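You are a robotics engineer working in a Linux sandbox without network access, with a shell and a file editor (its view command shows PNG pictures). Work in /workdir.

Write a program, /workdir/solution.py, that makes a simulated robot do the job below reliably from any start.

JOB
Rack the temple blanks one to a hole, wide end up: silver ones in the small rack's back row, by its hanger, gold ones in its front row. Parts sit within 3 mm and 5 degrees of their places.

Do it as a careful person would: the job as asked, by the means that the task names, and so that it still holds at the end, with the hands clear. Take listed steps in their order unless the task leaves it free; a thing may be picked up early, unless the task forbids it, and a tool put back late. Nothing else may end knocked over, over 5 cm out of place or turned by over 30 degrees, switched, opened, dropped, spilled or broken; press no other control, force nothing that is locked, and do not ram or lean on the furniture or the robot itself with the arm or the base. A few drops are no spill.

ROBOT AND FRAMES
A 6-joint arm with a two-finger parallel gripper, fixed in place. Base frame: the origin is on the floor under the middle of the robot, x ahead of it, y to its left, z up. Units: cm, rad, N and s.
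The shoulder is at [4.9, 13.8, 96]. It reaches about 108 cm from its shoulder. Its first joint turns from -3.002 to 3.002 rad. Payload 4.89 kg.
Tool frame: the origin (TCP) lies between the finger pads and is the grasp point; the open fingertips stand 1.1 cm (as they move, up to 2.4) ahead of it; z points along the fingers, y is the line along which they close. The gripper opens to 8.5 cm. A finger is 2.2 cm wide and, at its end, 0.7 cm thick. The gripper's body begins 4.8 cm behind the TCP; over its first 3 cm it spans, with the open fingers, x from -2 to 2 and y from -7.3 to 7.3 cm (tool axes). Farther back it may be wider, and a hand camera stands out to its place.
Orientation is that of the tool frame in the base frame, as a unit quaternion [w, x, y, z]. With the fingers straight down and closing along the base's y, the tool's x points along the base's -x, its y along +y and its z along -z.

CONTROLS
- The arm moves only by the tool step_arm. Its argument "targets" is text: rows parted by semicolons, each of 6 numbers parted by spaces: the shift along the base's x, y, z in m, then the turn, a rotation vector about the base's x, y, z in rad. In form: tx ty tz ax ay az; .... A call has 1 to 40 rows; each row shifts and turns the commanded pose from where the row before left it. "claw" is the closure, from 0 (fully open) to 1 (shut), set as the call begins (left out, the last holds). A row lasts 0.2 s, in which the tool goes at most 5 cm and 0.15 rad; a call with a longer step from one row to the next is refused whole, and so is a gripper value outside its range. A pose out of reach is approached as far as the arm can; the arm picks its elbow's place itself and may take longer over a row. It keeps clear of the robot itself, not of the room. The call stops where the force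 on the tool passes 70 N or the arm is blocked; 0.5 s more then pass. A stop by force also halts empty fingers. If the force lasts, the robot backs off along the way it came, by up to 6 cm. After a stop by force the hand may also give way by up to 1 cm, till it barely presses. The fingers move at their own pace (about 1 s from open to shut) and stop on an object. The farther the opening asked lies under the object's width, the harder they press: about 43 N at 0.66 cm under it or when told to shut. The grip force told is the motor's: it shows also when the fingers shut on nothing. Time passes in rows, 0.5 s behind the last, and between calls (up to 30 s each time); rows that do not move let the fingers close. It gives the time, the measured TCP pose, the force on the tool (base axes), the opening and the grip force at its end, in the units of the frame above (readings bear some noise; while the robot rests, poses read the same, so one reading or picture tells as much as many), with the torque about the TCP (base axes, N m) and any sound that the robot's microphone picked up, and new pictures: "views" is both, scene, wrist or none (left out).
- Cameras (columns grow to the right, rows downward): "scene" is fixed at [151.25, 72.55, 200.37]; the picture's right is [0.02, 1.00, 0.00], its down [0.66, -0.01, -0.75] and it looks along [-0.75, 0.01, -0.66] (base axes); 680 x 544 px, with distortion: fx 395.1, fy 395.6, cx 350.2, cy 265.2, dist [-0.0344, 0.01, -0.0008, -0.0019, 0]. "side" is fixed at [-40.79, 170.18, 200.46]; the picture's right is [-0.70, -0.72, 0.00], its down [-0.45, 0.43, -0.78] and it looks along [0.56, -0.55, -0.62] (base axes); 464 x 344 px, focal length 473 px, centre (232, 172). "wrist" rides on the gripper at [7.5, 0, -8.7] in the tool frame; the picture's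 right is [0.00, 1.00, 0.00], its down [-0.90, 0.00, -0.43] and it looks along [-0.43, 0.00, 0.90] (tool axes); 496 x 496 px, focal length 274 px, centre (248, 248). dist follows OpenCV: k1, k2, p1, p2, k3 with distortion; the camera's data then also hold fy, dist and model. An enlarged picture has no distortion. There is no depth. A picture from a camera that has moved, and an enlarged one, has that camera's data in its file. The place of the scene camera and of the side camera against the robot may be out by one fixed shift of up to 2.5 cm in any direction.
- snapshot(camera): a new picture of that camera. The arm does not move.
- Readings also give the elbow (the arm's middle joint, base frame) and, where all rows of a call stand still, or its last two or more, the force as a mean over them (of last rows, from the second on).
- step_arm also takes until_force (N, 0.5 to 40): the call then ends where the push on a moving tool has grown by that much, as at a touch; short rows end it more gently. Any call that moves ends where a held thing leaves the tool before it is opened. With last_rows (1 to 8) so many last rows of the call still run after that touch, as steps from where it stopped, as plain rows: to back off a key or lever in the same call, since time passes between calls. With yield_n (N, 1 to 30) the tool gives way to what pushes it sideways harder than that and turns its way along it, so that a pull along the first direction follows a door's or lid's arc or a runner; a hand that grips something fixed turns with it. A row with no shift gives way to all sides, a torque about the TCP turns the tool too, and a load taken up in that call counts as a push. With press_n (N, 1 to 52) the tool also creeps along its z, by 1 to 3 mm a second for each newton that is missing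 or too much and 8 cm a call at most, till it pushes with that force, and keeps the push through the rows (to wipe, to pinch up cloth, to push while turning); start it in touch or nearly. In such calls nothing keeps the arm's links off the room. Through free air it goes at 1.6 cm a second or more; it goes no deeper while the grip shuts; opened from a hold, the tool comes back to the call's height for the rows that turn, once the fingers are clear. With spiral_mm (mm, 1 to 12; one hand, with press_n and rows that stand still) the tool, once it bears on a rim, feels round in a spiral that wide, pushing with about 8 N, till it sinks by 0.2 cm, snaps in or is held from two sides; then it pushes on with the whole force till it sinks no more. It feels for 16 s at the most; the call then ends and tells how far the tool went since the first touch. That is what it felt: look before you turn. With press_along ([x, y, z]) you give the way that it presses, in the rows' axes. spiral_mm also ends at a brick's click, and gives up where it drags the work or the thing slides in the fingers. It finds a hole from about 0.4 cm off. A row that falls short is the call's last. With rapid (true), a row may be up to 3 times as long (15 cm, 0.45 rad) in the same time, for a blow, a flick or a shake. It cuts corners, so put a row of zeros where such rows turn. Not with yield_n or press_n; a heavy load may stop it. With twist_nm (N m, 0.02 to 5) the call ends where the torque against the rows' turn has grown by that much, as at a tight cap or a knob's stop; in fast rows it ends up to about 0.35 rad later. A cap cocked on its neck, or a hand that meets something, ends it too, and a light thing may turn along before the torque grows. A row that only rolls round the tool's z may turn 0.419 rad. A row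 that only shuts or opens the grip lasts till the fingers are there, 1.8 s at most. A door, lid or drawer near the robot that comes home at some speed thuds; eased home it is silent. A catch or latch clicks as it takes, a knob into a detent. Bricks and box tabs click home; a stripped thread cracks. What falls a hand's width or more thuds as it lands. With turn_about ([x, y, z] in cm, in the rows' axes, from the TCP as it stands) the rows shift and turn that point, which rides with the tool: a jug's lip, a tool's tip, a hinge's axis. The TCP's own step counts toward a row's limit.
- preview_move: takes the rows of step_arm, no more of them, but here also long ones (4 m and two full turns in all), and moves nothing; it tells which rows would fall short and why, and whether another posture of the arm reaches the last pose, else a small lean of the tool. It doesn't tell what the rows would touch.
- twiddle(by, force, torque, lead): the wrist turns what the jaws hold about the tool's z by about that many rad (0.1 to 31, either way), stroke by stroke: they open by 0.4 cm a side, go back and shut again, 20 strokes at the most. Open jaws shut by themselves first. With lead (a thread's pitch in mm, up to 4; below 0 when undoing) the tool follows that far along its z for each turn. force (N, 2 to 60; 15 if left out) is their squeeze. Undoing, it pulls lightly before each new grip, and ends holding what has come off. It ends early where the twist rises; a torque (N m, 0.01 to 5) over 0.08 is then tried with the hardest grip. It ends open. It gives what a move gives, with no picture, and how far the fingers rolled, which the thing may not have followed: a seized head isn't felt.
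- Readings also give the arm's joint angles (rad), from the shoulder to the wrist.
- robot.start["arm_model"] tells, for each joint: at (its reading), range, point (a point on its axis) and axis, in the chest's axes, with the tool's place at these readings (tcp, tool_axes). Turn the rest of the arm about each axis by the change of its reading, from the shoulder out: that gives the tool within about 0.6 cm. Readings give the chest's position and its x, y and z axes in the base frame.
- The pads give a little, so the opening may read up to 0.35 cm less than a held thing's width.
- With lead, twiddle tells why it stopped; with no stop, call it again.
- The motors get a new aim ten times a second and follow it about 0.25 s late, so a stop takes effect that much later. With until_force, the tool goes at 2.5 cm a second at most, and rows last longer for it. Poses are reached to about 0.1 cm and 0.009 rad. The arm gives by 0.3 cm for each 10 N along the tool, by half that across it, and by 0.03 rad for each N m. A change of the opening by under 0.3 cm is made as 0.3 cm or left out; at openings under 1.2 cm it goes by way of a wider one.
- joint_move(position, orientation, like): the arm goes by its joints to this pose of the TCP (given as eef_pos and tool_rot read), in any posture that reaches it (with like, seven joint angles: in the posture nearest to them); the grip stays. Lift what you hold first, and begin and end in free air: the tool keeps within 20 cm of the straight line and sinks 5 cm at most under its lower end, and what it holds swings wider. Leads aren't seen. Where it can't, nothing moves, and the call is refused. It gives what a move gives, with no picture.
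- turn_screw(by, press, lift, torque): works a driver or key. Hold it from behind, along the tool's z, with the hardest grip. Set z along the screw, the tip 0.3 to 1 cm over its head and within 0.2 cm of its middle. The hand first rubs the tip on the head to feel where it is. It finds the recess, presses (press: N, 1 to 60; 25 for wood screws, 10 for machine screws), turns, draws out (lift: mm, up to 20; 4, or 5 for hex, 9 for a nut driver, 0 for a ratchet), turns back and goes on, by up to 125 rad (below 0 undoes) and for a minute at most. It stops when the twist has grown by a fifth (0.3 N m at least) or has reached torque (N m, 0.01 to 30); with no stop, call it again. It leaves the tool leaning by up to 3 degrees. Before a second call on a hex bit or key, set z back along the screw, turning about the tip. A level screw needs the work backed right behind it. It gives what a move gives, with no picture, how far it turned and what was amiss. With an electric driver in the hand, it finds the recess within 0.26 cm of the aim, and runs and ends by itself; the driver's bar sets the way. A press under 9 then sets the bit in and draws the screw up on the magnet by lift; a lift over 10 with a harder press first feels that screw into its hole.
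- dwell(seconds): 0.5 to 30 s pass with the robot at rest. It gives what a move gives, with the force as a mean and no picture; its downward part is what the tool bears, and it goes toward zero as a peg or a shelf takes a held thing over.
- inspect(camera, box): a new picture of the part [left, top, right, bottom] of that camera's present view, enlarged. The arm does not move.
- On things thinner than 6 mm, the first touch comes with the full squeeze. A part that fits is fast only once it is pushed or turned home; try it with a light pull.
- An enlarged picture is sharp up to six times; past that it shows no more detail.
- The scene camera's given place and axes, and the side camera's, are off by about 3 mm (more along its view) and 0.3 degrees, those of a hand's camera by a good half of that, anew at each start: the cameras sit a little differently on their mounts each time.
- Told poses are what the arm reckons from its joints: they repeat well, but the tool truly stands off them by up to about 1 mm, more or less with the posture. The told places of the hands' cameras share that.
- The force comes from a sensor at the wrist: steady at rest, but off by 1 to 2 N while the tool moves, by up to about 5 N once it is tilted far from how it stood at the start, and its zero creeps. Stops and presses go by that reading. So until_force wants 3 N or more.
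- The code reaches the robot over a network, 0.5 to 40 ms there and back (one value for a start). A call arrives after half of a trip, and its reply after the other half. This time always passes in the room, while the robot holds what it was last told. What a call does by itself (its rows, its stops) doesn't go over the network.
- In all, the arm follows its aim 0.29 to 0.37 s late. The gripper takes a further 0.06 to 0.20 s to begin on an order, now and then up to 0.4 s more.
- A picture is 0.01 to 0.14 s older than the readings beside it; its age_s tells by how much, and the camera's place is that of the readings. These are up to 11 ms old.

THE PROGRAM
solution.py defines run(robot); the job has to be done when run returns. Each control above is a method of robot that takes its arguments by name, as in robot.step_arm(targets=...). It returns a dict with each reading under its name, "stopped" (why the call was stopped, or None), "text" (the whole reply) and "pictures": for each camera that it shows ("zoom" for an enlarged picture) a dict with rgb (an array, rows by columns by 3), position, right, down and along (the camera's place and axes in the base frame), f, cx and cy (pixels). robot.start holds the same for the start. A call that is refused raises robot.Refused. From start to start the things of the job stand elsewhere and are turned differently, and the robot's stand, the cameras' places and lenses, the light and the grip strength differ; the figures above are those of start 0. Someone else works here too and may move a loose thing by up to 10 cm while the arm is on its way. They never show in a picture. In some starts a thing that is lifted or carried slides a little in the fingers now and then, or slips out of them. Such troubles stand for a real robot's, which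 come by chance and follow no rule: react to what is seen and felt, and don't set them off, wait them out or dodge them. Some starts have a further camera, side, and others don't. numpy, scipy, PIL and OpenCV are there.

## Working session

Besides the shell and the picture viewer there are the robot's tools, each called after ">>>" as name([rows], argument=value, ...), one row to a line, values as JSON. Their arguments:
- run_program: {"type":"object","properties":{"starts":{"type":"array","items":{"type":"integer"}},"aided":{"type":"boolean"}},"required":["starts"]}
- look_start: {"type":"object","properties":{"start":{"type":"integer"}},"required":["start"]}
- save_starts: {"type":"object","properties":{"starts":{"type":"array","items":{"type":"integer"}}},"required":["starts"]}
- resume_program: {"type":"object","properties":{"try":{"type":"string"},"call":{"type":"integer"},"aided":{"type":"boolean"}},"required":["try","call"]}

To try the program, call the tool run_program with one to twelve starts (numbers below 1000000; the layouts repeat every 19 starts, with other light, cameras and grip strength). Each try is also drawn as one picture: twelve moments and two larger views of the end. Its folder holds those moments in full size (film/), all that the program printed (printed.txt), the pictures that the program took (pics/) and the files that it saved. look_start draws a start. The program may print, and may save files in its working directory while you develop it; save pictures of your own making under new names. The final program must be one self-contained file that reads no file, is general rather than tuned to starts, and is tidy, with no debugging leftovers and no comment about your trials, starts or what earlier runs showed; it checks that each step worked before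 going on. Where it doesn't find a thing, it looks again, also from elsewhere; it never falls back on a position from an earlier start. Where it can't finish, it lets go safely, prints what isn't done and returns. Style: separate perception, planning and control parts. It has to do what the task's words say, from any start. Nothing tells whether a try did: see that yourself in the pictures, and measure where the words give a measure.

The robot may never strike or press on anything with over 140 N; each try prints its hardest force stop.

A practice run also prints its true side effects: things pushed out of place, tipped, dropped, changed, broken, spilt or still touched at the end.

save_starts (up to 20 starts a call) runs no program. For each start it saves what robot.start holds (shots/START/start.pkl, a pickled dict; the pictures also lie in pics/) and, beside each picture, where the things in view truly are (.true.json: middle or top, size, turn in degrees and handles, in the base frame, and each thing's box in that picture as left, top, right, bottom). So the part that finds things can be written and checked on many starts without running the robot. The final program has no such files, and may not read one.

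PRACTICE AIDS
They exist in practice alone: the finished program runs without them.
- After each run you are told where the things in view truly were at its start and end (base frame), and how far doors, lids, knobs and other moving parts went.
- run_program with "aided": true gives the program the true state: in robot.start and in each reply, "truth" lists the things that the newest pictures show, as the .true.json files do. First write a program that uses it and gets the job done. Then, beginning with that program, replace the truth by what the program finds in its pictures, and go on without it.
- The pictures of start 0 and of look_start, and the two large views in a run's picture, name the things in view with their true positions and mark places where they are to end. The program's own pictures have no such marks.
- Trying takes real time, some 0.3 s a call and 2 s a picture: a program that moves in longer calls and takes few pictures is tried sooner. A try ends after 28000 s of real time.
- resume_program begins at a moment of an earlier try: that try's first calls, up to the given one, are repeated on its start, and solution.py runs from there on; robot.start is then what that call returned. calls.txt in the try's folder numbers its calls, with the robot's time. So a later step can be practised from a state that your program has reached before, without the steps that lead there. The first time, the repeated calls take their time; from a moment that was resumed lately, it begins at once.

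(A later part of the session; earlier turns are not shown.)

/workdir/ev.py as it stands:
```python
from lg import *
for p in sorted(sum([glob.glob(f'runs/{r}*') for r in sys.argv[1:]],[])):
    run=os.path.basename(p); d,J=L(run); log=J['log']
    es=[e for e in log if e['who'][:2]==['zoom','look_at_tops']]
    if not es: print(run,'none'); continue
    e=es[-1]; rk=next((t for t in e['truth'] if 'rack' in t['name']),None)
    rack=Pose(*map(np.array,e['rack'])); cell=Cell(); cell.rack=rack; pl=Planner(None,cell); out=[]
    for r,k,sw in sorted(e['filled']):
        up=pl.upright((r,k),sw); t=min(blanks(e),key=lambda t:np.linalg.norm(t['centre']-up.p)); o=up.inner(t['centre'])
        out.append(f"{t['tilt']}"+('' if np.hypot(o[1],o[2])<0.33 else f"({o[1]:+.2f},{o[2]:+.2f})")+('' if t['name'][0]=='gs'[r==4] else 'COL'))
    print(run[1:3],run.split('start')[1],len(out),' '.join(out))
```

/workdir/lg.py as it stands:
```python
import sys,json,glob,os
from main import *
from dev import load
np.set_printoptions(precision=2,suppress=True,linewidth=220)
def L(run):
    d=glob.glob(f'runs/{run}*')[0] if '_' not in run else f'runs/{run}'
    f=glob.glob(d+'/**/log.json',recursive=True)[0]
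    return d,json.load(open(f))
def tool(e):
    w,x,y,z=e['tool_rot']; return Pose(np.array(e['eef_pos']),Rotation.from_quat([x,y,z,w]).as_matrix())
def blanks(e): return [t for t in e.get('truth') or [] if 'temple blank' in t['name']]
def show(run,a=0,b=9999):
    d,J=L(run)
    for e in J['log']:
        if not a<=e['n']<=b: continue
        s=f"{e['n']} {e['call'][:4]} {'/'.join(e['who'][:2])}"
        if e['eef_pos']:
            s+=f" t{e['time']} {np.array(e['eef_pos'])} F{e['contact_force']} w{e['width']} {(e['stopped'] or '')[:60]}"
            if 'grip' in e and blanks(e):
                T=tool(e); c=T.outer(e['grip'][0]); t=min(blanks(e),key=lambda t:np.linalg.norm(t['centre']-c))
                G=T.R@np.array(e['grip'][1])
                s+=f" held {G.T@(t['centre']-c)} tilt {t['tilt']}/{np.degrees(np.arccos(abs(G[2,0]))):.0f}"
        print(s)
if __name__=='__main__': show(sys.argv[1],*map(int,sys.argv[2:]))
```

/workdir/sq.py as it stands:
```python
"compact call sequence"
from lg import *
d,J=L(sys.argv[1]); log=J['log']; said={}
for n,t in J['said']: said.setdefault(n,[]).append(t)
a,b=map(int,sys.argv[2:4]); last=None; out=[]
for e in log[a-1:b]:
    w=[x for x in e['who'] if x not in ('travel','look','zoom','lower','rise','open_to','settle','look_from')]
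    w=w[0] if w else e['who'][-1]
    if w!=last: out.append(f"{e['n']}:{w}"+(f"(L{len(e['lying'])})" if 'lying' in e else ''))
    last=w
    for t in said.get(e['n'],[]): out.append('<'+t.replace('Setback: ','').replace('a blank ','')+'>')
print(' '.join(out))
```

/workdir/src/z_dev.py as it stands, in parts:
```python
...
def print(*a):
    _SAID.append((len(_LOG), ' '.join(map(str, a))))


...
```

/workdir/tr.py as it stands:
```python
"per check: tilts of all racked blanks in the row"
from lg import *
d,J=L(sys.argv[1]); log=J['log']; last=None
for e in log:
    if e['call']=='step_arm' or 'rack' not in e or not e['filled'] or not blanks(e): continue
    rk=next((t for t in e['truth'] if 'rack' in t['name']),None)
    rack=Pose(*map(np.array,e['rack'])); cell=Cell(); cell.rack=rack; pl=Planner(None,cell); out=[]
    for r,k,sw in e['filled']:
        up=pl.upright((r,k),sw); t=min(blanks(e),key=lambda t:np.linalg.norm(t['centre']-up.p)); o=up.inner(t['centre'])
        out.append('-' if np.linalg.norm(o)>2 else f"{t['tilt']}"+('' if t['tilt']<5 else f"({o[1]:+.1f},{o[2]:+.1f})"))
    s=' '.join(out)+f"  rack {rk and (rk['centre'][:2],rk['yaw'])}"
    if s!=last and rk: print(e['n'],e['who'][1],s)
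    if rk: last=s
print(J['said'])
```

>>> run_program(starts=[50,51,52,53,54,55,56,57,58,59,60,61], aided=true)

```text
start 50: the program ran to its end; ended at 492 s after 279 calls; force stops 0; side effects: none; picture: runs/018_start50/film.png
truly, at the start (base frame, cm): silver temple blank middle [36.0, 71.6, 78.1], turned -53.0 degrees; gold temple blank middle [37.6, 69.1, 78.1], turned -49.0 degrees; gold temple blank middle [39.9, 66.5, 78.1], turned -52.0 degrees; silver temple blank middle [41.9, 64.3, 78.1], turned -50.0 degrees; gold temple blank middle [43.6, 61.6, 78.1], turned -50.0 degrees; silver temple blank middle [46.0, 59.1, 78.1], turned -52.0 degrees; silver temple blank middle [47.8, 56.8, 78.1], turned -49.0 degrees; gold temple blank middle [67.1, 37.1, 78.1], turned -41.0 degrees; silver temple blank middle [69.4, 34.5, 78.1], turned -44.0 degrees; gold temple blank middle [71.7, 32.5, 78.1], turned -43.0 degrees; silver temple blank middle [74.1, 30.5, 78.1], turned -42.0 degrees; silver temple blank middle [76.4, 27.9, 78.1], turned -45.0 degrees; gold temple blank middle [78.7, 26.1, 78.1], turned -41.0 degrees; gold temple blank middle [81.3, 23.7, 78.1], turned -44.0 degrees
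truly, at the end (base frame, cm): silver temple blank middle [66.4, 54.6, 83.2], turned -91.0 degrees; gold temple blank middle [62.5, 50.7, 83.2], turned -100.0 degrees; gold temple blank middle [63.6, 49.5, 83.2], turned -100.0 degrees; silver temple blank middle [68.8, 52.4, 83.2], turned -91.0 degrees; gold temple blank middle [59.1, 54.1, 83.2], turned -100.0 degrees; silver temple blank middle [61.9, 59.1, 83.2], turned -95.0 degrees; silver temple blank middle [63.0, 58.0, 83.2], turned -95.0 degrees; gold temple blank middle [64.7, 48.4, 83.2], turned -100.0 degrees; silver temple blank middle [67.6, 53.5, 83.2], turned -95.0 degrees; gold temple blank middle [61.4, 51.8, 83.2], turned -100.0 degrees; silver temple blank middle [65.3, 55.7, 83.2], turned -95.0 degrees; silver temple blank middle [64.1, 56.8, 83.2], turned 85.0 degrees; gold temple blank middle [60.2, 52.9, 83.2], turned -100.0 degrees; gold temple blank middle [58.0, 55.2, 83.2], turned -100.0 degrees; small coating rack middle [64.2, 54.3, 91.2], turned -45.0 degrees; ribbed board middle [41.8, 64.1, 77.0], turned -51.0 degrees
slipped out of the fingers. x1 [78] real 700

start 51: the program ran to its end; ended at 558 s after 311 calls; force stops 0; side effects: none; picture: runs/018_start51/film.png
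truly, at the start (base frame, cm): silver temple blank middle [37.7, 60.2, 78.1], turned -33.0 degrees; gold temple blank middle [39.9, 58.5, 78.1], turned -29.0 degrees; gold temple blank middle [43.0, 56.7, 78.1], turned -33.0 degrees; silver temple blank middle [45.7, 55.3, 78.1], turned -31.0 degrees; gold temple blank middle [48.2, 53.4, 78.1], turned -31.0 degrees; silver temple blank middle [51.3, 51.9, 78.1], turned -33.0 degrees; silver temple blank middle [53.7, 50.3, 78.1], turned -29.0 degrees; gold temple blank middle [74.6, 32.8, 78.1], turned -53.0 degrees; silver temple blank middle [76.3, 29.8, 78.1], turned -56.0 degrees; gold temple blank middle [78.2, 27.3, 78.1], turned -54.0 degrees; silver temple blank middle [80.2, 24.9, 78.1], turned -54.0 degrees; silver temple blank middle [81.9, 21.9, 78.1], turned -56.0 degrees; gold temple blank middle [83.8, 19.7, 78.1], turned -53.0 degrees; gold temple blank middle [85.8, 16.8, 78.1], turned -56.0 degrees
truly, at the end (base frame, cm): silver temple blank middle [72.3, 41.7, 83.2], turned -95.0 degrees; gold temple blank middle [68.3, 37.8, 83.2], turned -100.0 degrees; gold temple blank middle [67.1, 38.9, 83.2], turned -100.0 degrees; silver temple blank middle [71.1, 42.8, 83.2], turned -95.0 degrees; gold temple blank middle [66.0, 40.0, 83.2], turned -100.0 degrees; silver temple blank middle [69.9, 43.9, 83.2], turned -95.0 degrees; silver temple blank middle [68.8, 45.1, 83.2], turned -95.0 degrees; gold temple blank middle [64.9, 41.1, 83.2], turned -101.0 degrees; silver temple blank middle [67.7, 46.2, 83.2], turned -94.0 degrees; gold temple blank middle [63.7, 42.3, 83.2], turned -100.0 degrees; silver temple blank middle [66.5, 47.3, 83.2], turned -95.0 degrees; silver temple blank middle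 [65.4, 48.5, 83.2], turned -94.0 degrees; gold temple blank middle [62.6, 43.4, 83.2], turned -100.0 degrees; gold temple blank middle [61.5, 44.5, 83.2], turned -100.0 degrees; small coating rack middle [67.7, 43.6, 91.2], turned -45.0 degrees; ribbed board middle [45.7, 55.2, 77.0], turned -31.0 degrees
A blank stands askew in its hole. x1 [286] real 797

start 52: the program ran to its end; ended at 496 s after 276 calls; force stops 0; side effects: none; picture: runs/018_start52/film.png
truly, at the start (base frame, cm): silver temple blank middle [36.7, 63.1, 78.1], turned -33.0 degrees; gold temple blank middle [39.0, 61.3, 78.1], turned -29.0 degrees; gold temple blank middle [42.1, 59.6, 78.1], turned -33.0 degrees; silver temple blank middle [44.7, 58.2, 78.1], turned -31.0 degrees; gold temple blank middle [47.3, 56.3, 78.1], turned -31.0 degrees; silver temple blank middle [50.3, 54.8, 78.1], turned -33.0 degrees; silver temple blank middle [52.8, 53.2, 78.1], turned -29.0 degrees; gold temple blank middle [74.3, 32.0, 78.1], turned -52.0 degrees; silver temple blank middle [76.2, 29.0, 78.1], turned -55.0 degrees; gold temple blank middle [78.1, 26.6, 78.1], turned -53.0 degrees; silver temple blank middle [80.1, 24.2, 78.1], turned -53.0 degrees; silver temple blank middle [81.9, 21.2, 78.1], turned -55.0 degrees; gold temple blank middle [83.8, 19.0, 78.1], turned -51.0 degrees; gold temple blank middle [85.9, 16.2, 78.1], turned -55.0 degrees
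truly, at the end (base frame, cm): silver temple blank middle [68.6, 38.2, 83.2], turned -95.0 degrees; gold temple blank middle [64.7, 34.3, 83.2], turned -100.0 degrees; gold temple blank middle [63.6, 35.4, 83.2], turned -100.0 degrees; silver temple blank middle [67.5, 39.3, 83.2], turned -95.0 degrees; gold temple blank middle [62.5, 36.5, 83.2], turned -99.0 degrees; silver temple blank middle [66.4, 40.4, 83.2], turned -95.0 degrees; silver temple blank middle [65.2, 41.6, 83.2], turned -95.0 degrees; gold temple blank middle [61.3, 37.6, 83.2], turned -100.0 degrees; silver temple blank middle [64.1, 42.7, 83.2], turned -95.0 degrees; gold temple blank middle [60.2, 38.8, 83.2], turned -99.0 degrees; silver temple blank middle [63.0, 43.8, 83.2], turned -95.0 degrees; silver temple blank middle [62.0, 45.0, 83.2], turned -95.0 degrees; gold temple blank middle [59.1, 39.9, 83.2], turned -100.0 degrees; gold temple blank middle [57.9, 41.0, 83.2], turned -100.0 degrees; small coating rack middle [64.2, 40.1, 91.2], turned -45.0 degrees; ribbed board middle [80.0, 24.0, 77.0], turned -53.0 degrees
 real 704

start 53: the program ran to its end; ended at 652 s after 370 calls; force stops 0; side effects: none; picture: runs/018_start53/film.png
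truly, at the start (base frame, cm): silver temple blank middle [32.7, 63.3, 78.1], turned -40.0 degrees; gold temple blank middle [34.8, 61.2, 78.1], turned -36.0 degrees; gold temple blank middle [37.6, 59.2, 78.1], turned -40.0 degrees; silver temple blank middle [40.1, 57.4, 78.1], turned -38.0 degrees; gold temple blank middle [42.3, 55.2, 78.1], turned -38.0 degrees; silver temple blank middle [45.2, 53.3, 78.1], turned -40.0 degrees; silver temple blank middle [47.4, 51.5, 78.1], turned -36.0 degrees; gold temple blank middle [67.0, 30.4, 78.1], turned -29.0 degrees; silver temple blank middle [69.8, 28.3, 78.1], turned -32.0 degrees; gold temple blank middle [72.5, 26.8, 78.1], turned -31.0 degrees; silver temple blank middle [75.3, 25.3, 78.1], turned -30.0 degrees; silver temple blank middle [78.0, 23.3, 78.1], turned -33.0 degrees; gold temple blank middle [80.6, 22.0, 78.1], turned -29.0 degrees; gold temple blank middle [83.6, 20.2, 78.1], turned -33.0 degrees; ribbed board middle [40.0, 57.3, 77.0], turned -38.0 degrees
truly, at the end (base frame, cm): silver temple blank middle [67.6, 46.3, 83.2], turned -95.0 degrees; gold temple blank middle [62.5, 43.5, 83.2], turned -100.0 degrees; gold temple blank middle [63.7, 42.4, 83.2], turned -100.0 degrees; silver temple blank middle [63.1, 50.8, 83.2], turned -95.0 degrees; gold temple blank middle [64.8, 41.3, 83.2], turned -100.0 degrees; silver temple blank middle [68.7, 45.2, 83.2], turned -92.0 degrees; silver temple blank middle [61.9, 52.0, 83.2], turned -95.0 degrees; gold temple blank middle [59.1, 46.9, 83.2], turned -100.0 degrees; silver temple blank middle [66.5, 47.5, 83.2], turned -95.0 degrees; gold temple blank middle [61.4, 44.6, 83.2], turned -100.0 degrees; silver temple blank middle [65.3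, 48.6, 83.2], turned -95.0 degrees; silver temple blank middle [64.4, 49.7, 83.2], turned -95.0 degrees; gold temple blank middle [60.2, 45.8, 83.2], turned -100.0 degrees; gold temple blank middle [58.0, 48.0, 83.2], turned -101.0 degrees; small coating rack middle [64.2, 47.1, 91.2], turned -45.0 degrees; ribbed board middle [40.0, 57.3, 77.0], turned -38.0 degrees
slipped out of the fingers. x2 [32, 109]; A blank stands askew in its hole. x1 [320] real 890

start 54: the program ran to its end; ended at 402 s after 228 calls; force stops 0; side effects: none; picture: runs/018_start54/film.png
truly, at the start (base frame, cm): silver temple blank middle [32.3, 61.1, 78.1], turned -18.0 degrees; gold temple blank middle [34.9, 60.0, 78.1], turned -14.0 degrees; gold temple blank middle [38.3, 59.2, 78.1], turned -18.0 degrees; silver temple blank middle [41.3, 58.5, 78.1], turned -16.0 degrees; gold temple blank middle [44.3, 57.3, 78.1], turned -15.0 degrees; silver temple blank middle [47.6, 56.6, 78.1], turned -18.0 degrees; silver temple blank middle [50.4, 55.8, 78.1], turned -14.0 degrees; gold temple blank middle [69.8, 35.0, 78.1], turned -56.0 degrees; silver temple blank middle [71.3, 31.9, 78.1], turned -59.0 degrees; gold temple blank middle [73.1, 29.3, 78.1], turned -58.0 degrees; silver temple blank middle [74.9, 26.8, 78.1], turned -57.0 degrees; silver temple blank middle [76.4, 23.7, 78.1], turned -60.0 degrees; gold temple blank middle [78.2, 21.4, 78.1], turned -56.0 degrees; gold temple blank middle [80.0, 18.4, 78.1], turned -60.0 degrees; small coating rack middle [64.2, 47.2, 91.2], turned -45.0 degrees; ribbed board middle [41.3, 58.3, 77.0], turned -16.0 degrees
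truly, at the end (base frame, cm): silver temple blank middle [68.8, 45.3, 83.2], turned -95.0 degrees; gold temple blank middle [64.7, 41.3, 83.2], turned -100.0 degrees; gold temple blank middle [63.6, 42.4, 83.2], turned -100.0 degrees; silver temple blank middle [67.6, 46.4, 83.2], turned -95.0 degrees; gold temple blank middle [62.5, 43.6, 83.2], turned -100.0 degrees; silver temple blank middle [66.5, 47.5, 83.2], turned -95.0 degrees; silver temple blank middle [65.5, 48.7, 83.2], turned -95.0 degrees; gold temple blank middle [61.3, 44.7, 83.2], turned -100.0 degrees; silver temple blank middle [64.3, 49.8, 83.2], turned -95.0 degrees; gold temple blank middle [60.2, 45.8, 83.2], turned -100.0 degrees; silver temple blank middle [63.1, 50.9, 83.2], turned -95.0 degrees; silver temple blank middle [61.9, 52.0, 83.2], turned -95.0 degrees; gold temple blank middle [59.1, 46.9, 83.2], turned -100.0 degrees; gold temple blank middle [58.0, 48.1, 83.2], turned -100.0 degrees; small coating rack middle [64.2, 47.2, 91.2], turned -45.0 degrees; ribbed board middle [41.3, 58.3, 77.0], turned -16.0 degrees
 real 580

start 55: the program ran to its end; ended at 911 s after 487 calls; force stops 0; side effects: none; picture: runs/018_start55/film.png
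truly, at the start (base frame, cm): silver temple blank middle [43.4, 79.9, 78.1], turned -69.0 degrees; gold temple blank middle [44.2, 77.2, 78.1], turned -65.0 degrees; gold temple blank middle [45.7, 74.0, 78.1], turned -68.0 degrees; silver temple blank middle [47.1, 71.3, 78.1], turned -66.0 degrees; gold temple blank middle [48.0, 68.2, 78.1], turned -66.0 degrees; silver temple blank middle [49.6, 65.2, 78.1], turned -68.0 degrees; silver temple blank middle [50.7, 62.6, 78.1], turned -65.0 degrees; gold temple blank middle [73.6, 47.3, 78.1], turned -36.0 degrees; silver temple blank middle [76.1, 44.8, 78.1], turned -40.0 degrees; gold temple blank middle [78.6, 43.0, 78.1], turned -38.0 degrees; silver temple blank middle [81.2, 41.2, 78.1], turned -37.0 degrees; silver temple blank middle [83.7, 38.8, 78.1], turned -40.0 degrees; gold temple blank middle [86.1, 37.3, 78.1], turned -36.0 degrees; gold temple blank middle [88.8, 35.0, 78.1], turned -40.0 degrees
truly, at the end (base frame, cm): silver temple blank middle [71.2, 63.8, 83.2], turned -94.0 degrees; gold temple blank middle [68.5, 58.8, 83.2], turned -99.0 degrees; gold temple blank middle [70.7, 56.5, 83.2], turned -99.0 degrees; silver temple blank middle [73.4, 61.6, 83.2], turned -94.0 degrees; gold temple blank middle [71.8, 55.4, 83.2], turned -99.0 degrees; silver temple blank middle [74.6, 60.4, 83.2], turned -94.0 degrees; silver temple blank middle [75.8, 59.3, 83.2], turned -87.0 degrees; gold temple blank middle [69.5, 57.6, 83.2], turned -99.0 degrees; silver temple blank middle [72.3, 62.7, 83.2], turned -94.0 degrees; gold temple blank middle [67.3, 59.9, 83.2], turned -100.0 degrees; silver temple blank middle [70.0, 64.9, 83.2], turned -94.0 degrees; silver temple blank middle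 [69.0, 66.1, 83.2], turned -93.0 degrees; gold temple blank middle [66.1, 61.0, 83.2], turned -99.0 degrees; gold temple blank middle [65.0, 62.1, 83.2], turned -99.0 degrees; small coating rack middle [71.2, 61.2, 91.2], turned -45.0 degrees; ribbed board middle [47.2, 71.2, 77.0], turned -66.0 degrees
has turned in the fingers. x3 [84, 214, 346]; did not go into its hole. x3 [198, 309, 327] real 1265

start 56: the program ran to its end; ended at 428 s after 231 calls; force stops 0; side effects: none; picture: runs/018_start56/film.png
truly, at the start (base frame, cm): silver temple blank middle [31.4, 63.4, 78.1], turned -29.0 degrees; gold temple blank middle [33.8, 61.8, 78.1], turned -25.0 degrees; gold temple blank middle [36.9, 60.2, 78.1], turned -29.0 degrees; silver temple blank middle [39.7, 59.0, 78.1], turned -27.0 degrees; gold temple blank middle [42.4, 57.3, 78.1], turned -27.0 degrees; silver temple blank middle [45.5, 56.0, 78.1], turned -29.0 degrees; silver temple blank middle [48.1, 54.6, 78.1], turned -25.0 degrees; gold temple blank middle [68.1, 33.1, 78.1], turned -35.0 degrees; silver temple blank middle [70.7, 30.7, 78.1], turned -38.0 degrees; gold temple blank middle [73.2, 29.0, 78.1], turned -37.0 degrees; silver temple blank middle [75.8, 27.2, 78.1], turned -36.0 degrees; silver temple blank middle [78.3, 24.9, 78.1], turned -39.0 degrees; gold temple blank middle [80.8, 23.4, 78.1], turned -35.0 degrees; gold temple blank middle [83.6, 21.2, 78.1], turned -39.0 degrees; ribbed board middle [39.7, 58.9, 77.0], turned -27.0 degrees; small coating rack middle [60.6, 43.7, 91.2], turned -45.0 degrees
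truly, at the end (base frame, cm): silver temple blank middle [65.2, 41.7, 83.2], turned -95.0 degrees; gold temple blank middle [61.3, 37.8, 83.2], turned -99.0 degrees; gold temple blank middle [60.1, 38.9, 83.2], turned -100.0 degrees; silver temple blank middle [64.1, 42.9, 83.2], turned -95.0 degrees; gold temple blank middle [59.1, 40.1, 83.2], turned -101.0 degrees; silver temple blank middle [63.0, 44.0, 83.2], turned -95.0 degrees; silver temple blank middle [61.8, 45.1, 83.2], turned -95.0 degrees; gold temple blank middle [55.6, 43.5, 83.2], turned -99.0 degrees; silver temple blank middle [60.8, 46.3, 83.2], turned -95.0 degrees; gold temple blank middle [57.9, 41.2, 83.2], turned -101.0 degrees; silver temple blank middle [59.6, 47.4, 83.2], turned -95.0 degrees; silver temple blank middle [58.4, 48.5, 83.2], turned -95.0 degrees; gold temple blank middle [56.8, 42.4, 83.2], turned -100.0 degrees; gold temple blank middle [54.4, 44.6, 83.2], turned -100.0 degrees; small coating rack middle [60.6, 43.7, 91.2], turned -45.0 degrees; ribbed board middle [39.7, 58.9, 77.0], turned -27.0 degrees
 real 580

start 57: the program ran to its end; ended at 712 s after 371 calls; force stops 0; side effects: none; picture: runs/018_start57/film.png
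truly, at the start (base frame, cm): silver temple blank middle [55.6, 71.5, 78.1], turned -74.0 degrees; gold temple blank middle [56.2, 68.6, 78.1], turned -70.0 degrees; gold temple blank middle [57.3, 65.3, 78.1], turned -74.0 degrees; silver temple blank middle [58.4, 62.5, 78.1], turned -72.0 degrees; gold temple blank middle [59.1, 59.4, 78.1], turned -72.0 degrees; silver temple blank middle [60.4, 56.2, 78.1], turned -74.0 degrees; silver temple blank middle [61.2, 53.5, 78.1], turned -70.0 degrees; gold temple blank middle [81.5, 31.1, 78.1], turned -32.0 degrees; silver temple blank middle [84.2, 28.9, 78.1], turned -35.0 degrees; gold temple blank middle [86.8, 27.2, 78.1], turned -34.0 degrees; silver temple blank middle [89.6, 25.7, 78.1], turned -33.0 degrees; silver temple blank middle [92.2, 23.5, 78.1], turned -35.0 degrees; gold temple blank middle [94.8, 22.1, 78.1], turned -32.0 degrees; gold temple blank middle [97.7, 20.1, 78.1], turned -35.0 degrees
truly, at the end (base frame, cm): silver temple blank middle [78.4, 49.8, 83.2], turned -95.0 degrees; gold temple blank middle [75.7, 44.8, 83.2], turned -100.0 degrees; gold temple blank middle [77.8, 42.5, 83.2], turned -100.0 degrees; silver temple blank middle [80.7, 47.6, 83.2], turned -95.0 degrees; gold temple blank middle [78.9, 41.3, 83.2], turned -100.0 degrees; silver temple blank middle [81.8, 46.4, 83.2], turned -96.0 degrees; silver temple blank middle [82.9, 45.3, 83.2], turned -87.0 degrees; gold temple blank middle [76.6, 43.6, 83.2], turned -100.0 degrees; silver temple blank middle [79.5, 48.7, 83.2], turned -95.0 degrees; gold temple blank middle [74.3, 45.8, 83.2], turned -100.0 degrees; silver temple blank middle [77.2, 50.9, 83.2], turned -95.0 degrees; silver temple blank middle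 [76.0, 52.0, 83.2], turned -95.0 degrees; gold temple blank middle [73.4, 47.0, 83.2], turned -100.0 degrees; gold temple blank middle [72.1, 48.1, 83.2], turned -100.0 degrees; small coating rack middle [78.3, 47.2, 91.2], turned -45.0 degrees; ribbed board middle [58.3, 62.4, 77.0], turned -72.0 degrees
A blank stands askew in its hole. x1 [298] real 979

start 58: the program ran to its end; ended at 771 s after 381 calls; force stops 0; side effects: none; picture: runs/018_start58/film.png
truly, at the start (base frame, cm): silver temple blank middle [34.5, 79.9, 78.1], turned -27.0 degrees; gold temple blank middle [36.9, 78.4, 78.1], turned -23.0 degrees; gold temple blank middle [40.1, 77.0, 78.1], turned -27.0 degrees; silver temple blank middle [42.9, 75.9, 78.1], turned -25.0 degrees; gold temple blank middle [45.7, 74.2, 78.1], turned -25.0 degrees; silver temple blank middle [48.9, 73.0, 78.1], turned -27.0 degrees; silver temple blank middle [51.4, 71.7, 78.1], turned -23.0 degrees; gold temple blank middle [72.3, 53.2, 78.1], turned -48.0 degrees; silver temple blank middle [74.3, 50.3, 78.1], turned -51.0 degrees; gold temple blank middle [76.4, 48.0, 78.1], turned -50.0 degrees; silver temple blank middle [78.5, 45.8, 78.1], turned -49.0 degrees; silver temple blank middle [80.5, 42.9, 78.1], turned -52.0 degrees; gold temple blank middle [82.5, 40.9, 78.1], turned -48.0 degrees; gold temple blank middle [84.8, 38.1, 78.1], turned -52.0 degrees
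truly, at the end (base frame, cm): silver temple blank middle [68.7, 59.4, 83.2], turned -94.0 degrees; gold temple blank middle [64.7, 55.4, 83.2], turned -101.0 degrees; gold temple blank middle [63.6, 56.6, 83.2], turned -100.0 degrees; silver temple blank middle [67.5, 60.5, 83.2], turned -95.0 degrees; gold temple blank middle [62.5, 57.7, 83.2], turned -99.0 degrees; silver temple blank middle [66.4, 61.6, 83.2], turned -95.0 degrees; silver temple blank middle [65.3, 62.8, 83.2], turned -95.0 degrees; gold temple blank middle [61.3, 58.8, 83.2], turned -99.0 degrees; silver temple blank middle [64.1, 63.9, 83.2], turned -95.0 degrees; gold temple blank middle [60.2, 60.0, 83.2], turned -100.0 degrees; silver temple blank middle [63.0, 65.0, 83.2], turned -95.0 degrees; silver temple blank middle [61.9, 66.1, 83.2], turned -95.0 degrees; gold temple blank middle [59.1, 61.1, 83.2], turned -100.0 degrees; gold temple blank middle [57.9, 62.2, 83.2], turned -100.0 degrees; small coating rack middle [64.2, 61.3, 91.2], turned -45.0 degrees; ribbed board middle [78.5, 45.6, 77.0], turned -50.0 degrees
did not go into its hole. x2 [270, 359] real 1072

start 59: the program ran to its end; ended at 514 s after 288 calls; force stops 0; side effects: none; picture: runs/018_start59/film.png
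truly, at the start (base frame, cm): silver temple blank middle [42.8, 60.2, 78.1], turned -51.0 degrees; gold temple blank middle [44.4, 57.9, 78.1], turned -47.0 degrees; gold temple blank middle [46.8, 55.3, 78.1], turned -50.0 degrees; silver temple blank middle [49.0, 53.2, 78.1], turned -48.0 degrees; gold temple blank middle [50.8, 50.5, 78.1], turned -48.0 degrees; silver temple blank middle [53.3, 48.2, 78.1], turned -50.0 degrees; silver temple blank middle [55.1, 46.0, 78.1], turned -47.0 degrees; gold temple blank middle [76.4, 27.6, 78.1], turned -57.0 degrees; silver temple blank middle [77.9, 24.5, 78.1], turned -60.0 degrees; gold temple blank middle [79.6, 21.9, 78.1], turned -58.0 degrees; silver temple blank middle [81.4, 19.3, 78.1], turned -58.0 degrees; silver temple blank middle [82.9, 16.2, 78.1], turned -60.0 degrees; gold temple blank middle [84.6, 13.9, 78.1], turned -57.0 degrees; gold temple blank middle [86.4, 10.9, 78.1], turned -60.0 degrees; small coating rack middle [71.2, 40.1, 91.2], turned -45.0 degrees; ribbed board middle [48.9, 53.0, 77.0], turned -49.0 degrees
truly, at the end (base frame, cm): silver temple blank middle [73.5, 40.5, 83.2], turned -95.0 degrees; gold temple blank middle [69.5, 36.5, 83.2], turned -100.0 degrees; gold temple blank middle [70.7, 35.4, 83.2], turned -100.0 degrees; silver temple blank middle [74.7, 39.3, 83.2], turned -95.0 degrees; gold temple blank middle [71.8, 34.3, 83.2], turned -100.0 degrees; silver temple blank middle [75.8, 38.2, 83.2], turned -86.0 degrees; silver temple blank middle [72.3, 41.6, 83.2], turned -95.0 degrees; gold temple blank middle [68.4, 37.7, 83.2], turned -100.0 degrees; silver temple blank middle [71.2, 42.7, 83.2], turned -95.0 degrees; gold temple blank middle [67.3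, 38.8, 83.2], turned -100.0 degrees; silver temple blank middle [70.1, 43.8, 83.2], turned -95.0 degrees; silver temple blank middle [68.9, 45.0, 83.2], turned -95.0 degrees; gold temple blank middle [66.1, 39.9, 83.2], turned -100.0 degrees; gold temple blank middle [65.0, 41.0, 83.2], turned -100.0 degrees; small coating rack middle [71.2, 40.1, 91.2], turned -45.0 degrees; ribbed board middle [48.9, 53.0, 77.0], turned -49.0 degrees
 real 727

start 60: the program ran to its end; ended at 791 s after 416 calls; force stops 0; side effects: none; picture: runs/018_start60/film.png
truly, at the start (base frame, cm): silver temple blank middle [30.7, 75.9, 78.1], turned -46.0 degrees; gold temple blank middle [32.5, 73.7, 78.1], turned -42.0 degrees; gold temple blank middle [35.1, 71.3, 78.1], turned -45.0 degrees; silver temple blank middle [37.4, 69.3, 78.1], turned -43.0 degrees; gold temple blank middle [39.5, 66.9, 78.1], turned -43.0 degrees; silver temple blank middle [42.1, 64.7, 78.1], turned -45.0 degrees; silver temple blank middle [44.2, 62.7, 78.1], turned -42.0 degrees; gold temple blank middle [67.5, 47.3, 78.1], turned -51.0 degrees; silver temple blank middle [69.3, 44.4, 78.1], turned -54.0 degrees; gold temple blank middle [71.3, 42.0, 78.1], turned -52.0 degrees; silver temple blank middle [73.4, 39.6, 78.1], turned -52.0 degrees; silver temple blank middle [75.2, 36.7, 78.1], turned -54.0 degrees; gold temple blank middle [77.1, 34.6, 78.1], turned -51.0 degrees; gold temple blank middle [79.3, 31.8, 78.1], turned -54.0 degrees; small coating rack middle [60.6, 57.8, 91.2], turned -45.0 degrees
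truly, at the end (base frame, cm): silver temple blank middle [61.8, 59.3, 83.2], turned -95.0 degrees; gold temple blank middle [59.0, 54.2, 83.2], turned 80.0 degrees; gold temple blank middle [60.1, 53.1, 83.2], turned -100.0 degrees; silver temple blank middle [65.3, 55.9, 83.2], turned -87.0 degrees; gold temple blank middle [61.2, 51.9, 83.2], turned -100.0 degrees; silver temple blank middle [62.9, 58.1, 83.2], turned -95.0 degrees; silver temple blank middle [64.1, 57.0, 83.2], turned -87.0 degrees; gold temple blank middle [57.9, 55.4, 83.2], turned -100.0 degrees; silver temple blank middle [60.6, 60.4, 83.2], turned -95.0 degrees; gold temple blank middle [56.7, 56.5, 83.2], turned -100.0 degrees; silver temple blank middle [59.5, 61.5, 83.2], turned -95.0 degrees; silver temple blank middle [58.4, 62.7, 83.2], turned -96.0 degrees; gold temple blank middle [55.7, 57.6, 83.2], turned -100.0 degrees; gold temple blank middle [54.5, 58.7, 83.2], turned -100.0 degrees; small coating rack middle [60.6, 57.8, 91.2], turned -45.0 degrees; ribbed board middle [37.4, 69.1, 77.0], turned -43.0 degrees
slipped out of the fingers. x3 [134, 281, 294]; A blank stands askew in its hole. x1 [176] real 1056

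start 61: the program ran to its end; ended at 797 s after 396 calls; force stops 0; side effects: none; picture: runs/018_start61/film.png
truly, at the start (base frame, cm): silver temple blank middle [44.1, 83.2, 78.1], turned -69.0 degrees; gold temple blank middle [44.9, 80.4, 78.1], turned -65.0 degrees; gold temple blank middle [46.3, 77.2, 78.1], turned -69.0 degrees; silver temple blank middle [47.7, 74.5, 78.1], turned -67.0 degrees; gold temple blank middle [48.6, 71.4, 78.1], turned -67.0 degrees; silver temple blank middle [50.2, 68.4, 78.1], turned -69.0 degrees; silver temple blank middle [51.2, 65.7, 78.1], turned -65.0 degrees; gold temple blank middle [72.2, 42.4, 78.1], turned -49.0 degrees; silver temple blank middle [74.2, 39.5, 78.1], turned -52.0 degrees; gold temple blank middle [76.2, 37.2, 78.1], turned -51.0 degrees; silver temple blank middle [78.3, 34.8, 78.1], turned -50.0 degrees; silver temple blank middle [80.2, 32.0, 78.1], turned -53.0 degrees; gold temple blank middle [82.2, 29.9, 78.1], turned -49.0 degrees; gold temple blank middle [84.4, 27.1, 78.1], turned -53.0 degrees
truly, at the end (base frame, cm): silver temple blank middle [65.4, 62.6, 83.2], turned -95.0 degrees; gold temple blank middle [61.5, 58.7, 83.2], turned -100.0 degrees; gold temple blank middle [62.6, 57.6, 83.2], turned -100.0 degrees; silver temple blank middle [66.5, 61.5, 83.2], turned -96.0 degrees; gold temple blank middle [65.9, 54.3, 83.2], turned -101.0 degrees; silver temple blank middle [69.9, 58.1, 83.2], turned -95.0 degrees; silver temple blank middle [72.2, 55.8, 83.2], turned 85.0 degrees; gold temple blank middle [68.2, 52.0, 83.2], turned -101.0 degrees; silver temple blank middle [71.1, 57.0, 83.2], turned -95.0 degrees; gold temple blank middle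 [67.1, 53.1, 83.2], turned -100.0 degrees; silver temple blank middle [68.8, 59.2, 83.2], turned -95.0 degrees; silver temple blank middle [67.7, 60.4, 83.2], turned -95.0 degrees; gold temple blank middle [64.9, 55.3, 83.2], turned -100.0 degrees; gold temple blank middle [63.7, 56.5, 83.2], turned -100.0 degrees; small coating rack middle [67.7, 57.8, 91.2], turned -45.0 degrees; ribbed board middle [47.6, 74.4, 77.0], turned -67.0 degrees
slipped out of the fingers. x2 [28, 272]; lay on its edge. x1 [46] real 1115
```

```bash
cd /workdir; python ev.py 018; for s in 51 53 57 60; do python tr.py 018_start$s | grep -B1 -A1 "(" | grep -v "^--" | grep "[0-9](" | cut -c1-100 | head -3; done; python sq.py 018_start55 190 200; python sq.py 018_start58 262 272
```

```text
18 50 14 2 2 2 2 2 2 3 2 3 3(-0.27,+0.21) 2 3 2 2
18 51 14 4 2 3 2 3 3 2 2 2 3 2 3 3 2
18 52 14 2 3 2 3 2 2 3 3 2 2 3 3 2 2
18 53 14 2 3 2 3 2 2 3 3 3 2 2 3 3 3
18 54 14 2 2(-0.35,+0.03) 2(-0.33,+0.07) 3 3 3(-0.35,+0.07) 4(-0.33,+0.11) 3 2 3 2 2 3 2
18 55 14 3 3 2 2 3 3 3 3 4 3 3 3 3 2
18 56 14 2(-0.40,+0.23) 2(-0.36,+0.16) 2(-0.31,+0.10) 2(-0.39,+0.12) 2(-0.35,+0.06) 2(-0.44,+0.18) 2(-0.40,+0.12) 3(-0.39,+0.18) 3(-0.36,+0.11) 2 2(-0.40,+0.17) 2(-0.36,+0.11) 2(-0.34,+0.14) 3(-0.41,+0.17)
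18 57 14 2(-0.47,+0.06) 2(-0.42,-0.10) 4(-0.53,+0.12) 2(-0.35,-0.12) 2(-0.46,+0.10) 3(-0.42,+0.04) 4(-0.50,+0.06) 2(-0.50,+0.11) 2(-0.46,+0.05) 2(-0.43,-0.02) 3(-0.40,+0.02) 2(-0.36,-0.04) 2(-0.44,-0.02) 4(-0.41,+0.08)
18 58 14 2 2 2 2 2 3 3 2 2 2 3 3 3 2
18 59 14 2 3 2 2 2 2 2 2 2 2 2 2 2 2
18 60 14 2 2 3 3 3 3 3(-0.35,+0.14) 2 3(-0.31,+0.14) 3 2 2(-0.31,+0.13) 2 3
18 61 14 2 2 3 2 2 3 2 2 2 2 4 3 3 2
286 look_at_tops 2 3 3 2 3 2 2 2 3 3 2 3 2 8(-0.1,+0.2)  rack ([67.7, 43.6], -45.0)
320 look_at_tops 3 3 3 2 2 3 3 3 2 2 3 2 8(-0.0,+0.4)  rack ([64.2, 47.1], -45.0)
298 look_at_tops 4 2 2 3 2 2 2 4 3 2 2 5(-0.3,+0.5)  rack ([78.3, 47.2], -45.0)
176 look_at_tops 3 2 2 2 3 9(-0.0,+0.6)  rack ([60.6, 57.8], -45.0)
190:pick 192:insert 194:check_grip(L8) 195:insert 196:set_down <did not go into its hole.> 199:lay
262:pick 263:insert 265:check_grip(L3) 266:insert 268:set_down <did not go into its hole.> 271:lay
```

View /workdir/runs/018_start60/film.png

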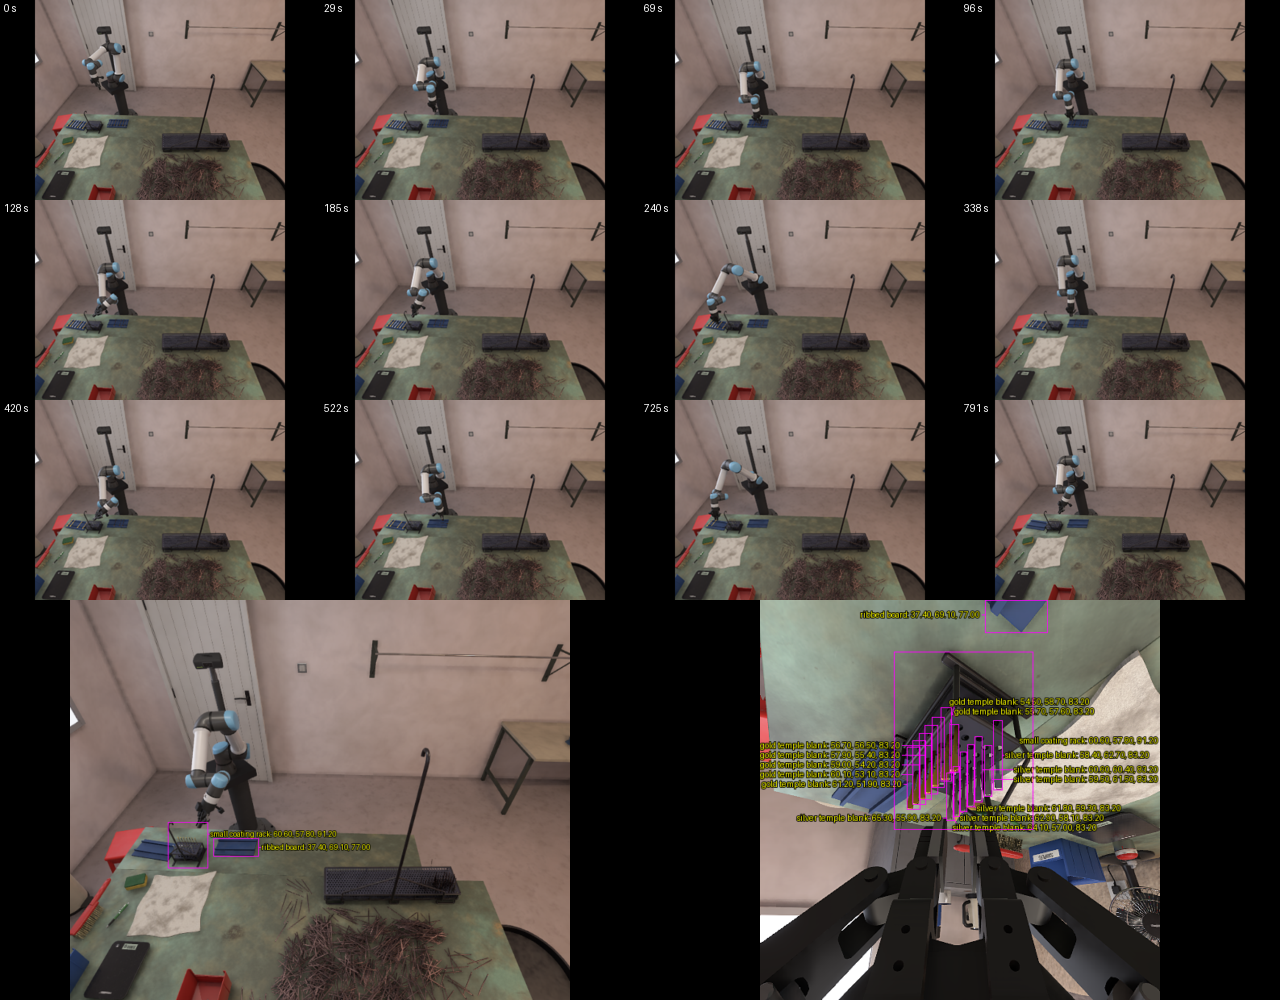

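```bash
cd /workdir; python lg.py 018_start55 189 199 | cut -c1-170; python lg.py 018_start55 303 310 | cut -c1-170;  python lg.py 018_start58 262 271 | cut -c1-170; python lg.py 018_start58 353 360 | cut -c1-170
```

```text
189 step lower/pick t317.4 [76.35 36.5  79.77] F[0.4, 0.4, 0.1] w1.5 
190 step open_to/pick t318.8 [76.35 36.5  79.78] F[0.2, 0.5, 0.1] w0.75 
191 step rise/pick t320.2 [76.34 36.5  83.8 ] F[-0.5, 0.8, -0.7] w0.75  held [ 0.03 -0.01 -0.04] tilt 90/90
192 step travel/insert t326.1 [62.51 65.33 95.46] F[3.6, 0.0, 0.3] w0.75  held [ 0.03  0.03 -0.13] tilt 3/2
193 snap look/insert
194 insp zoom/check_grip
195 step insert/rack_one t327.9 [68.49 64.87 94.34] F[3.8, -0.2, -0.8] w0.75  held [ 0.04  0.08 -0.23] tilt 3/2
196 step lower/set_down t329.2 [68.48 64.86 93.65] F[4.2, 0.2, 0.8] w0.75 stopped in row 4: the force on the tool changed by as much a held [ 0.03  0.08 -0.12] tilt 3/2
197 step lower/set_down t330.2 [68.51 64.89 93.66] F[4.4, 0.6, 1.1] w0.75 stopped in row 2: the force on the tool changed by as much a held [ 0.02  0.06 -0.2 ] tilt 3/2
198 step set_down/insert t331.2 [68.59 64.81 95.45] F[3.6, -0.3, -0.9] w0.75  held [ 0.04  0.06 -0.15] tilt 3/2
199 step travel/lay t337.2 [76.37 36.41 83.84] F[-0.2, 0.5, 0.3] w0.75  held [-0.02 -0.08 -0.18] tilt 88/90
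303 step travel/insert t537.7 [63.19 57.57 95.52] F[3.3, 0.0, -0.3] w0.75  held [ 0.03  0.05 -0.12] tilt 3/2
304 snap look/insert
305 insp zoom/check_grip
306 step insert/rack_one t539.5 [69.16 56.47 94.41] F[4.0, -0.3, -0.3] w0.75  held [ 0.05  0.13 -0.07] tilt 3/2
307 step lower/set_down t540.8 [69.14 56.5  93.76] F[3.7, 0.0, 1.0] w0.75 stopped in row 4: the force on the tool changed by as much a held [ 0.   0.1 -0.1] tilt 3/2
308 step lower/set_down t541.8 [69.11 56.48 93.75] F[4.1, -0.2, 0.9] w0.75 stopped in row 3: the force on the tool changed by as much a held [ 0.02  0.02 -0.14] tilt 3/2
309 step set_down/insert t542.8 [69.21 56.53 95.55] F[4.2, -0.5, -0.4] w0.75  held [ 0.02  0.07 -0.13] tilt 3/2
310 step travel/lay t550.9 [39.13 72.34 83.76] F[1.1, -0.8, 0.5] w0.75  held [ 0.03 -0.03 -0.15] tilt 89/90
262 step rise/pick t523.2 [68.72 47.27 83.63] F[-0.3, 0.4, 0.5] w0.76  held [-0.    0.05 -0.12] tilt 87/90
263 step travel/insert t529.0 [53.75 59.94 95.58] F[-0.2, 3.0, 1.6] w0.76  held [-0.09  0.01 -0.19] tilt 4/2
264 snap look/insert
265 insp zoom/check_grip
266 step insert/rack_one t530.9 [59.81 58.81 94.35] F[-0.8, 3.3, 2.1] w0.76  held [-0.06 -0.02 -0.14] tilt 4/2
267 step settle/insert t532.0 [59.81 58.81 94.36] F[-0.8, 3.4, 2.3] w0.76  held [-0.06 -0.01 -0.17] tilt 4/2
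268 step lower/set_down t533.3 [59.77 58.88 93.63] F[-0.9, 3.8, 3.2] w0.76 stopped in row 4: the force on the tool changed by as much a held [-0.03  0.02 -0.21] tilt 4/2
269 step lower/set_down t534.4 [59.76 58.87 93.63] F[0.2, 3.9, 3.1] w0.76 stopped in row 3: the force on the tool changed by as much a held [-0.03  0.03 -0.22] tilt 4/2
270 step set_down/insert t535.5 [59.81 58.88 95.41] F[-1.0, 3.5, 1.6] w0.76  held [-0.09 -0.06 -0.13] tilt 3/2
271 step travel/lay t543.8 [68.79 47.06 83.75] F[-0.2, 0.3, 1.2] w0.76  held [-0.19  0.1  -0.09] tilt 87/90
353 step travel/insert t716.8 [50.4  63.32 95.45] F[-1.4, 3.0, 2.0] w0.76  held [ 0.02 -0.   -0.18] tilt 4/2
354 snap look/insert
355 insp zoom/check_grip
356 step insert/rack_one t718.7 [56.4  62.22 94.4 ] F[-1.6, 3.2, 2.4] w0.76  held [-0.03 -0.02 -0.19] tilt 3/2
357 step lower/set_down t720.0 [56.37 62.24 93.7 ] F[-1.2, 3.6, 3.1] w0.76 stopped in row 4: the force on the tool changed by as much a held [-0.03 -0.04 -0.22] tilt 3/2
358 step lower/set_down t721.1 [56.36 62.23 93.7 ] F[-1.3, 3.6, 3.0] w0.76 stopped in row 2: the force on the tool changed by as much a held [-0.04 -0.05 -0.11] tilt 4/2
359 step set_down/insert t722.2 [56.38 62.23 95.46] F[-2.0, 3.0, 1.6] w0.76  held [ 0.02  0.03 -0.14] tilt 3/2
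360 step travel/lay t730.8 [72.59 42.44 83.72] F[-0.9, 0.1, 0.6] w0.76  held [-0.05  0.1  -0.11] tilt 87/90
```

```bash
cd /workdir; python - <<'EOF'
from lg import *
for p in sorted(glob.glob('runs/01[128]*')):
    run=os.path.basename(p); d,J=L(run); log=J['log']; S={}; out=[]
    T0=[t for t in (J['start']['truth'] or []) if 'centre' in t]
    known=[(t['name'],np.array(t['centre'])) for t in T0]
    first=next((e['n'] for e in log if 'pick' in e['who']),0)
    for e in log:
        for t in e.get('truth') or []:
            if 'centre' not in t: continue
            c=np.array(t['centre']); nm=t['name']
            if 'blank' in nm and e['n']>first: continue
            ds=[np.linalg.norm(c-k) for n,k in known if n==nm]
            if ds and min(ds)>0.8 and (min(ds)<12) and ('blank' not in nm or len([1 for n,_ in known if 'blank' in n])>=14): out.append(f"{nm[:10]}@{e['n']}:{min(ds):.1f}")
            if not ds or min(ds)>0.8: known.append((nm,c))
    if out: print(run,*out[:8])
EOF
```

```text
011_start29 small coat@28:0.8
011_start30 steel stri@417:2.3
012_start38 steel stri@199:2.3
012_start46 steel stri@120:2.3 steel stri@120:3.8
012_start48 small coat@27:0.9 steel stri@418:11.6
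```

```bash
cd /workdir; cat > lint.py <<'EOF'
import ast,re,sys
s=open('main.py').read(); t=ast.parse(s)
names=[n.name for n in ast.walk(t) if isinstance(n,(ast.FunctionDef,ast.ClassDef))]
names+=[x.id for n in t.body if isinstance(n,ast.Assign) for tg in n.targets for x in ast.walk(tg) if isinstance(x,ast.Name)]
names+=[a.asname or a.name for n in t.body if isinstance(n,(ast.Import,ast.ImportFrom)) for a in n.names]
names+=[x.attr for n in ast.walk(t) if isinstance(n,ast.Assign) for tg in n.targets for x in ast.walk(tg) if isinstance(x,ast.Attribute)]
print('unused',[n for n in set(names) if len(re.findall(r'\b'+n+r'\b',s))<2])
for f in ast.walk(t):
    if isinstance(f,ast.FunctionDef):
        st={x.id for x in ast.walk(f) if isinstance(x,ast.Name) and isinstance(x.ctx,ast.Store)}|{a.arg for a in f.args.args}
        ld={x.id for x in ast.walk(f) if isinstance(x,ast.Name) and isinstance(x.ctx,ast.Load)}
        if st-ld-{'_','self'}: print(f.name,st-ld-{'_','self'})
for i,l in enumerate(s.split('\n'),1):
    if len(l)>120: print(i,len(l),l.strip()[:70])
print(len(s.split('\n')),'lines')
EOF
python lint.py
```

```text
unused ['__matmul__']
458 123 tips, tops = (np.array([first.at_height(end, z) for z in heights]) for
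1097 122 if self.work_margin(poses, NARROW) >= 0 and self.cell.racked_gap(finge
1447 128 and not (within(old.pose.p, area, 9, 9) and clear_of_fingers(close, ax
1609 122 places = [rolled(lane, roll).moved(UP * 0.35) for lane in self.planner
1708 121 if self.extract(self.planner.upright(slot, swing), self.leans.get(slot
1819 lines
```

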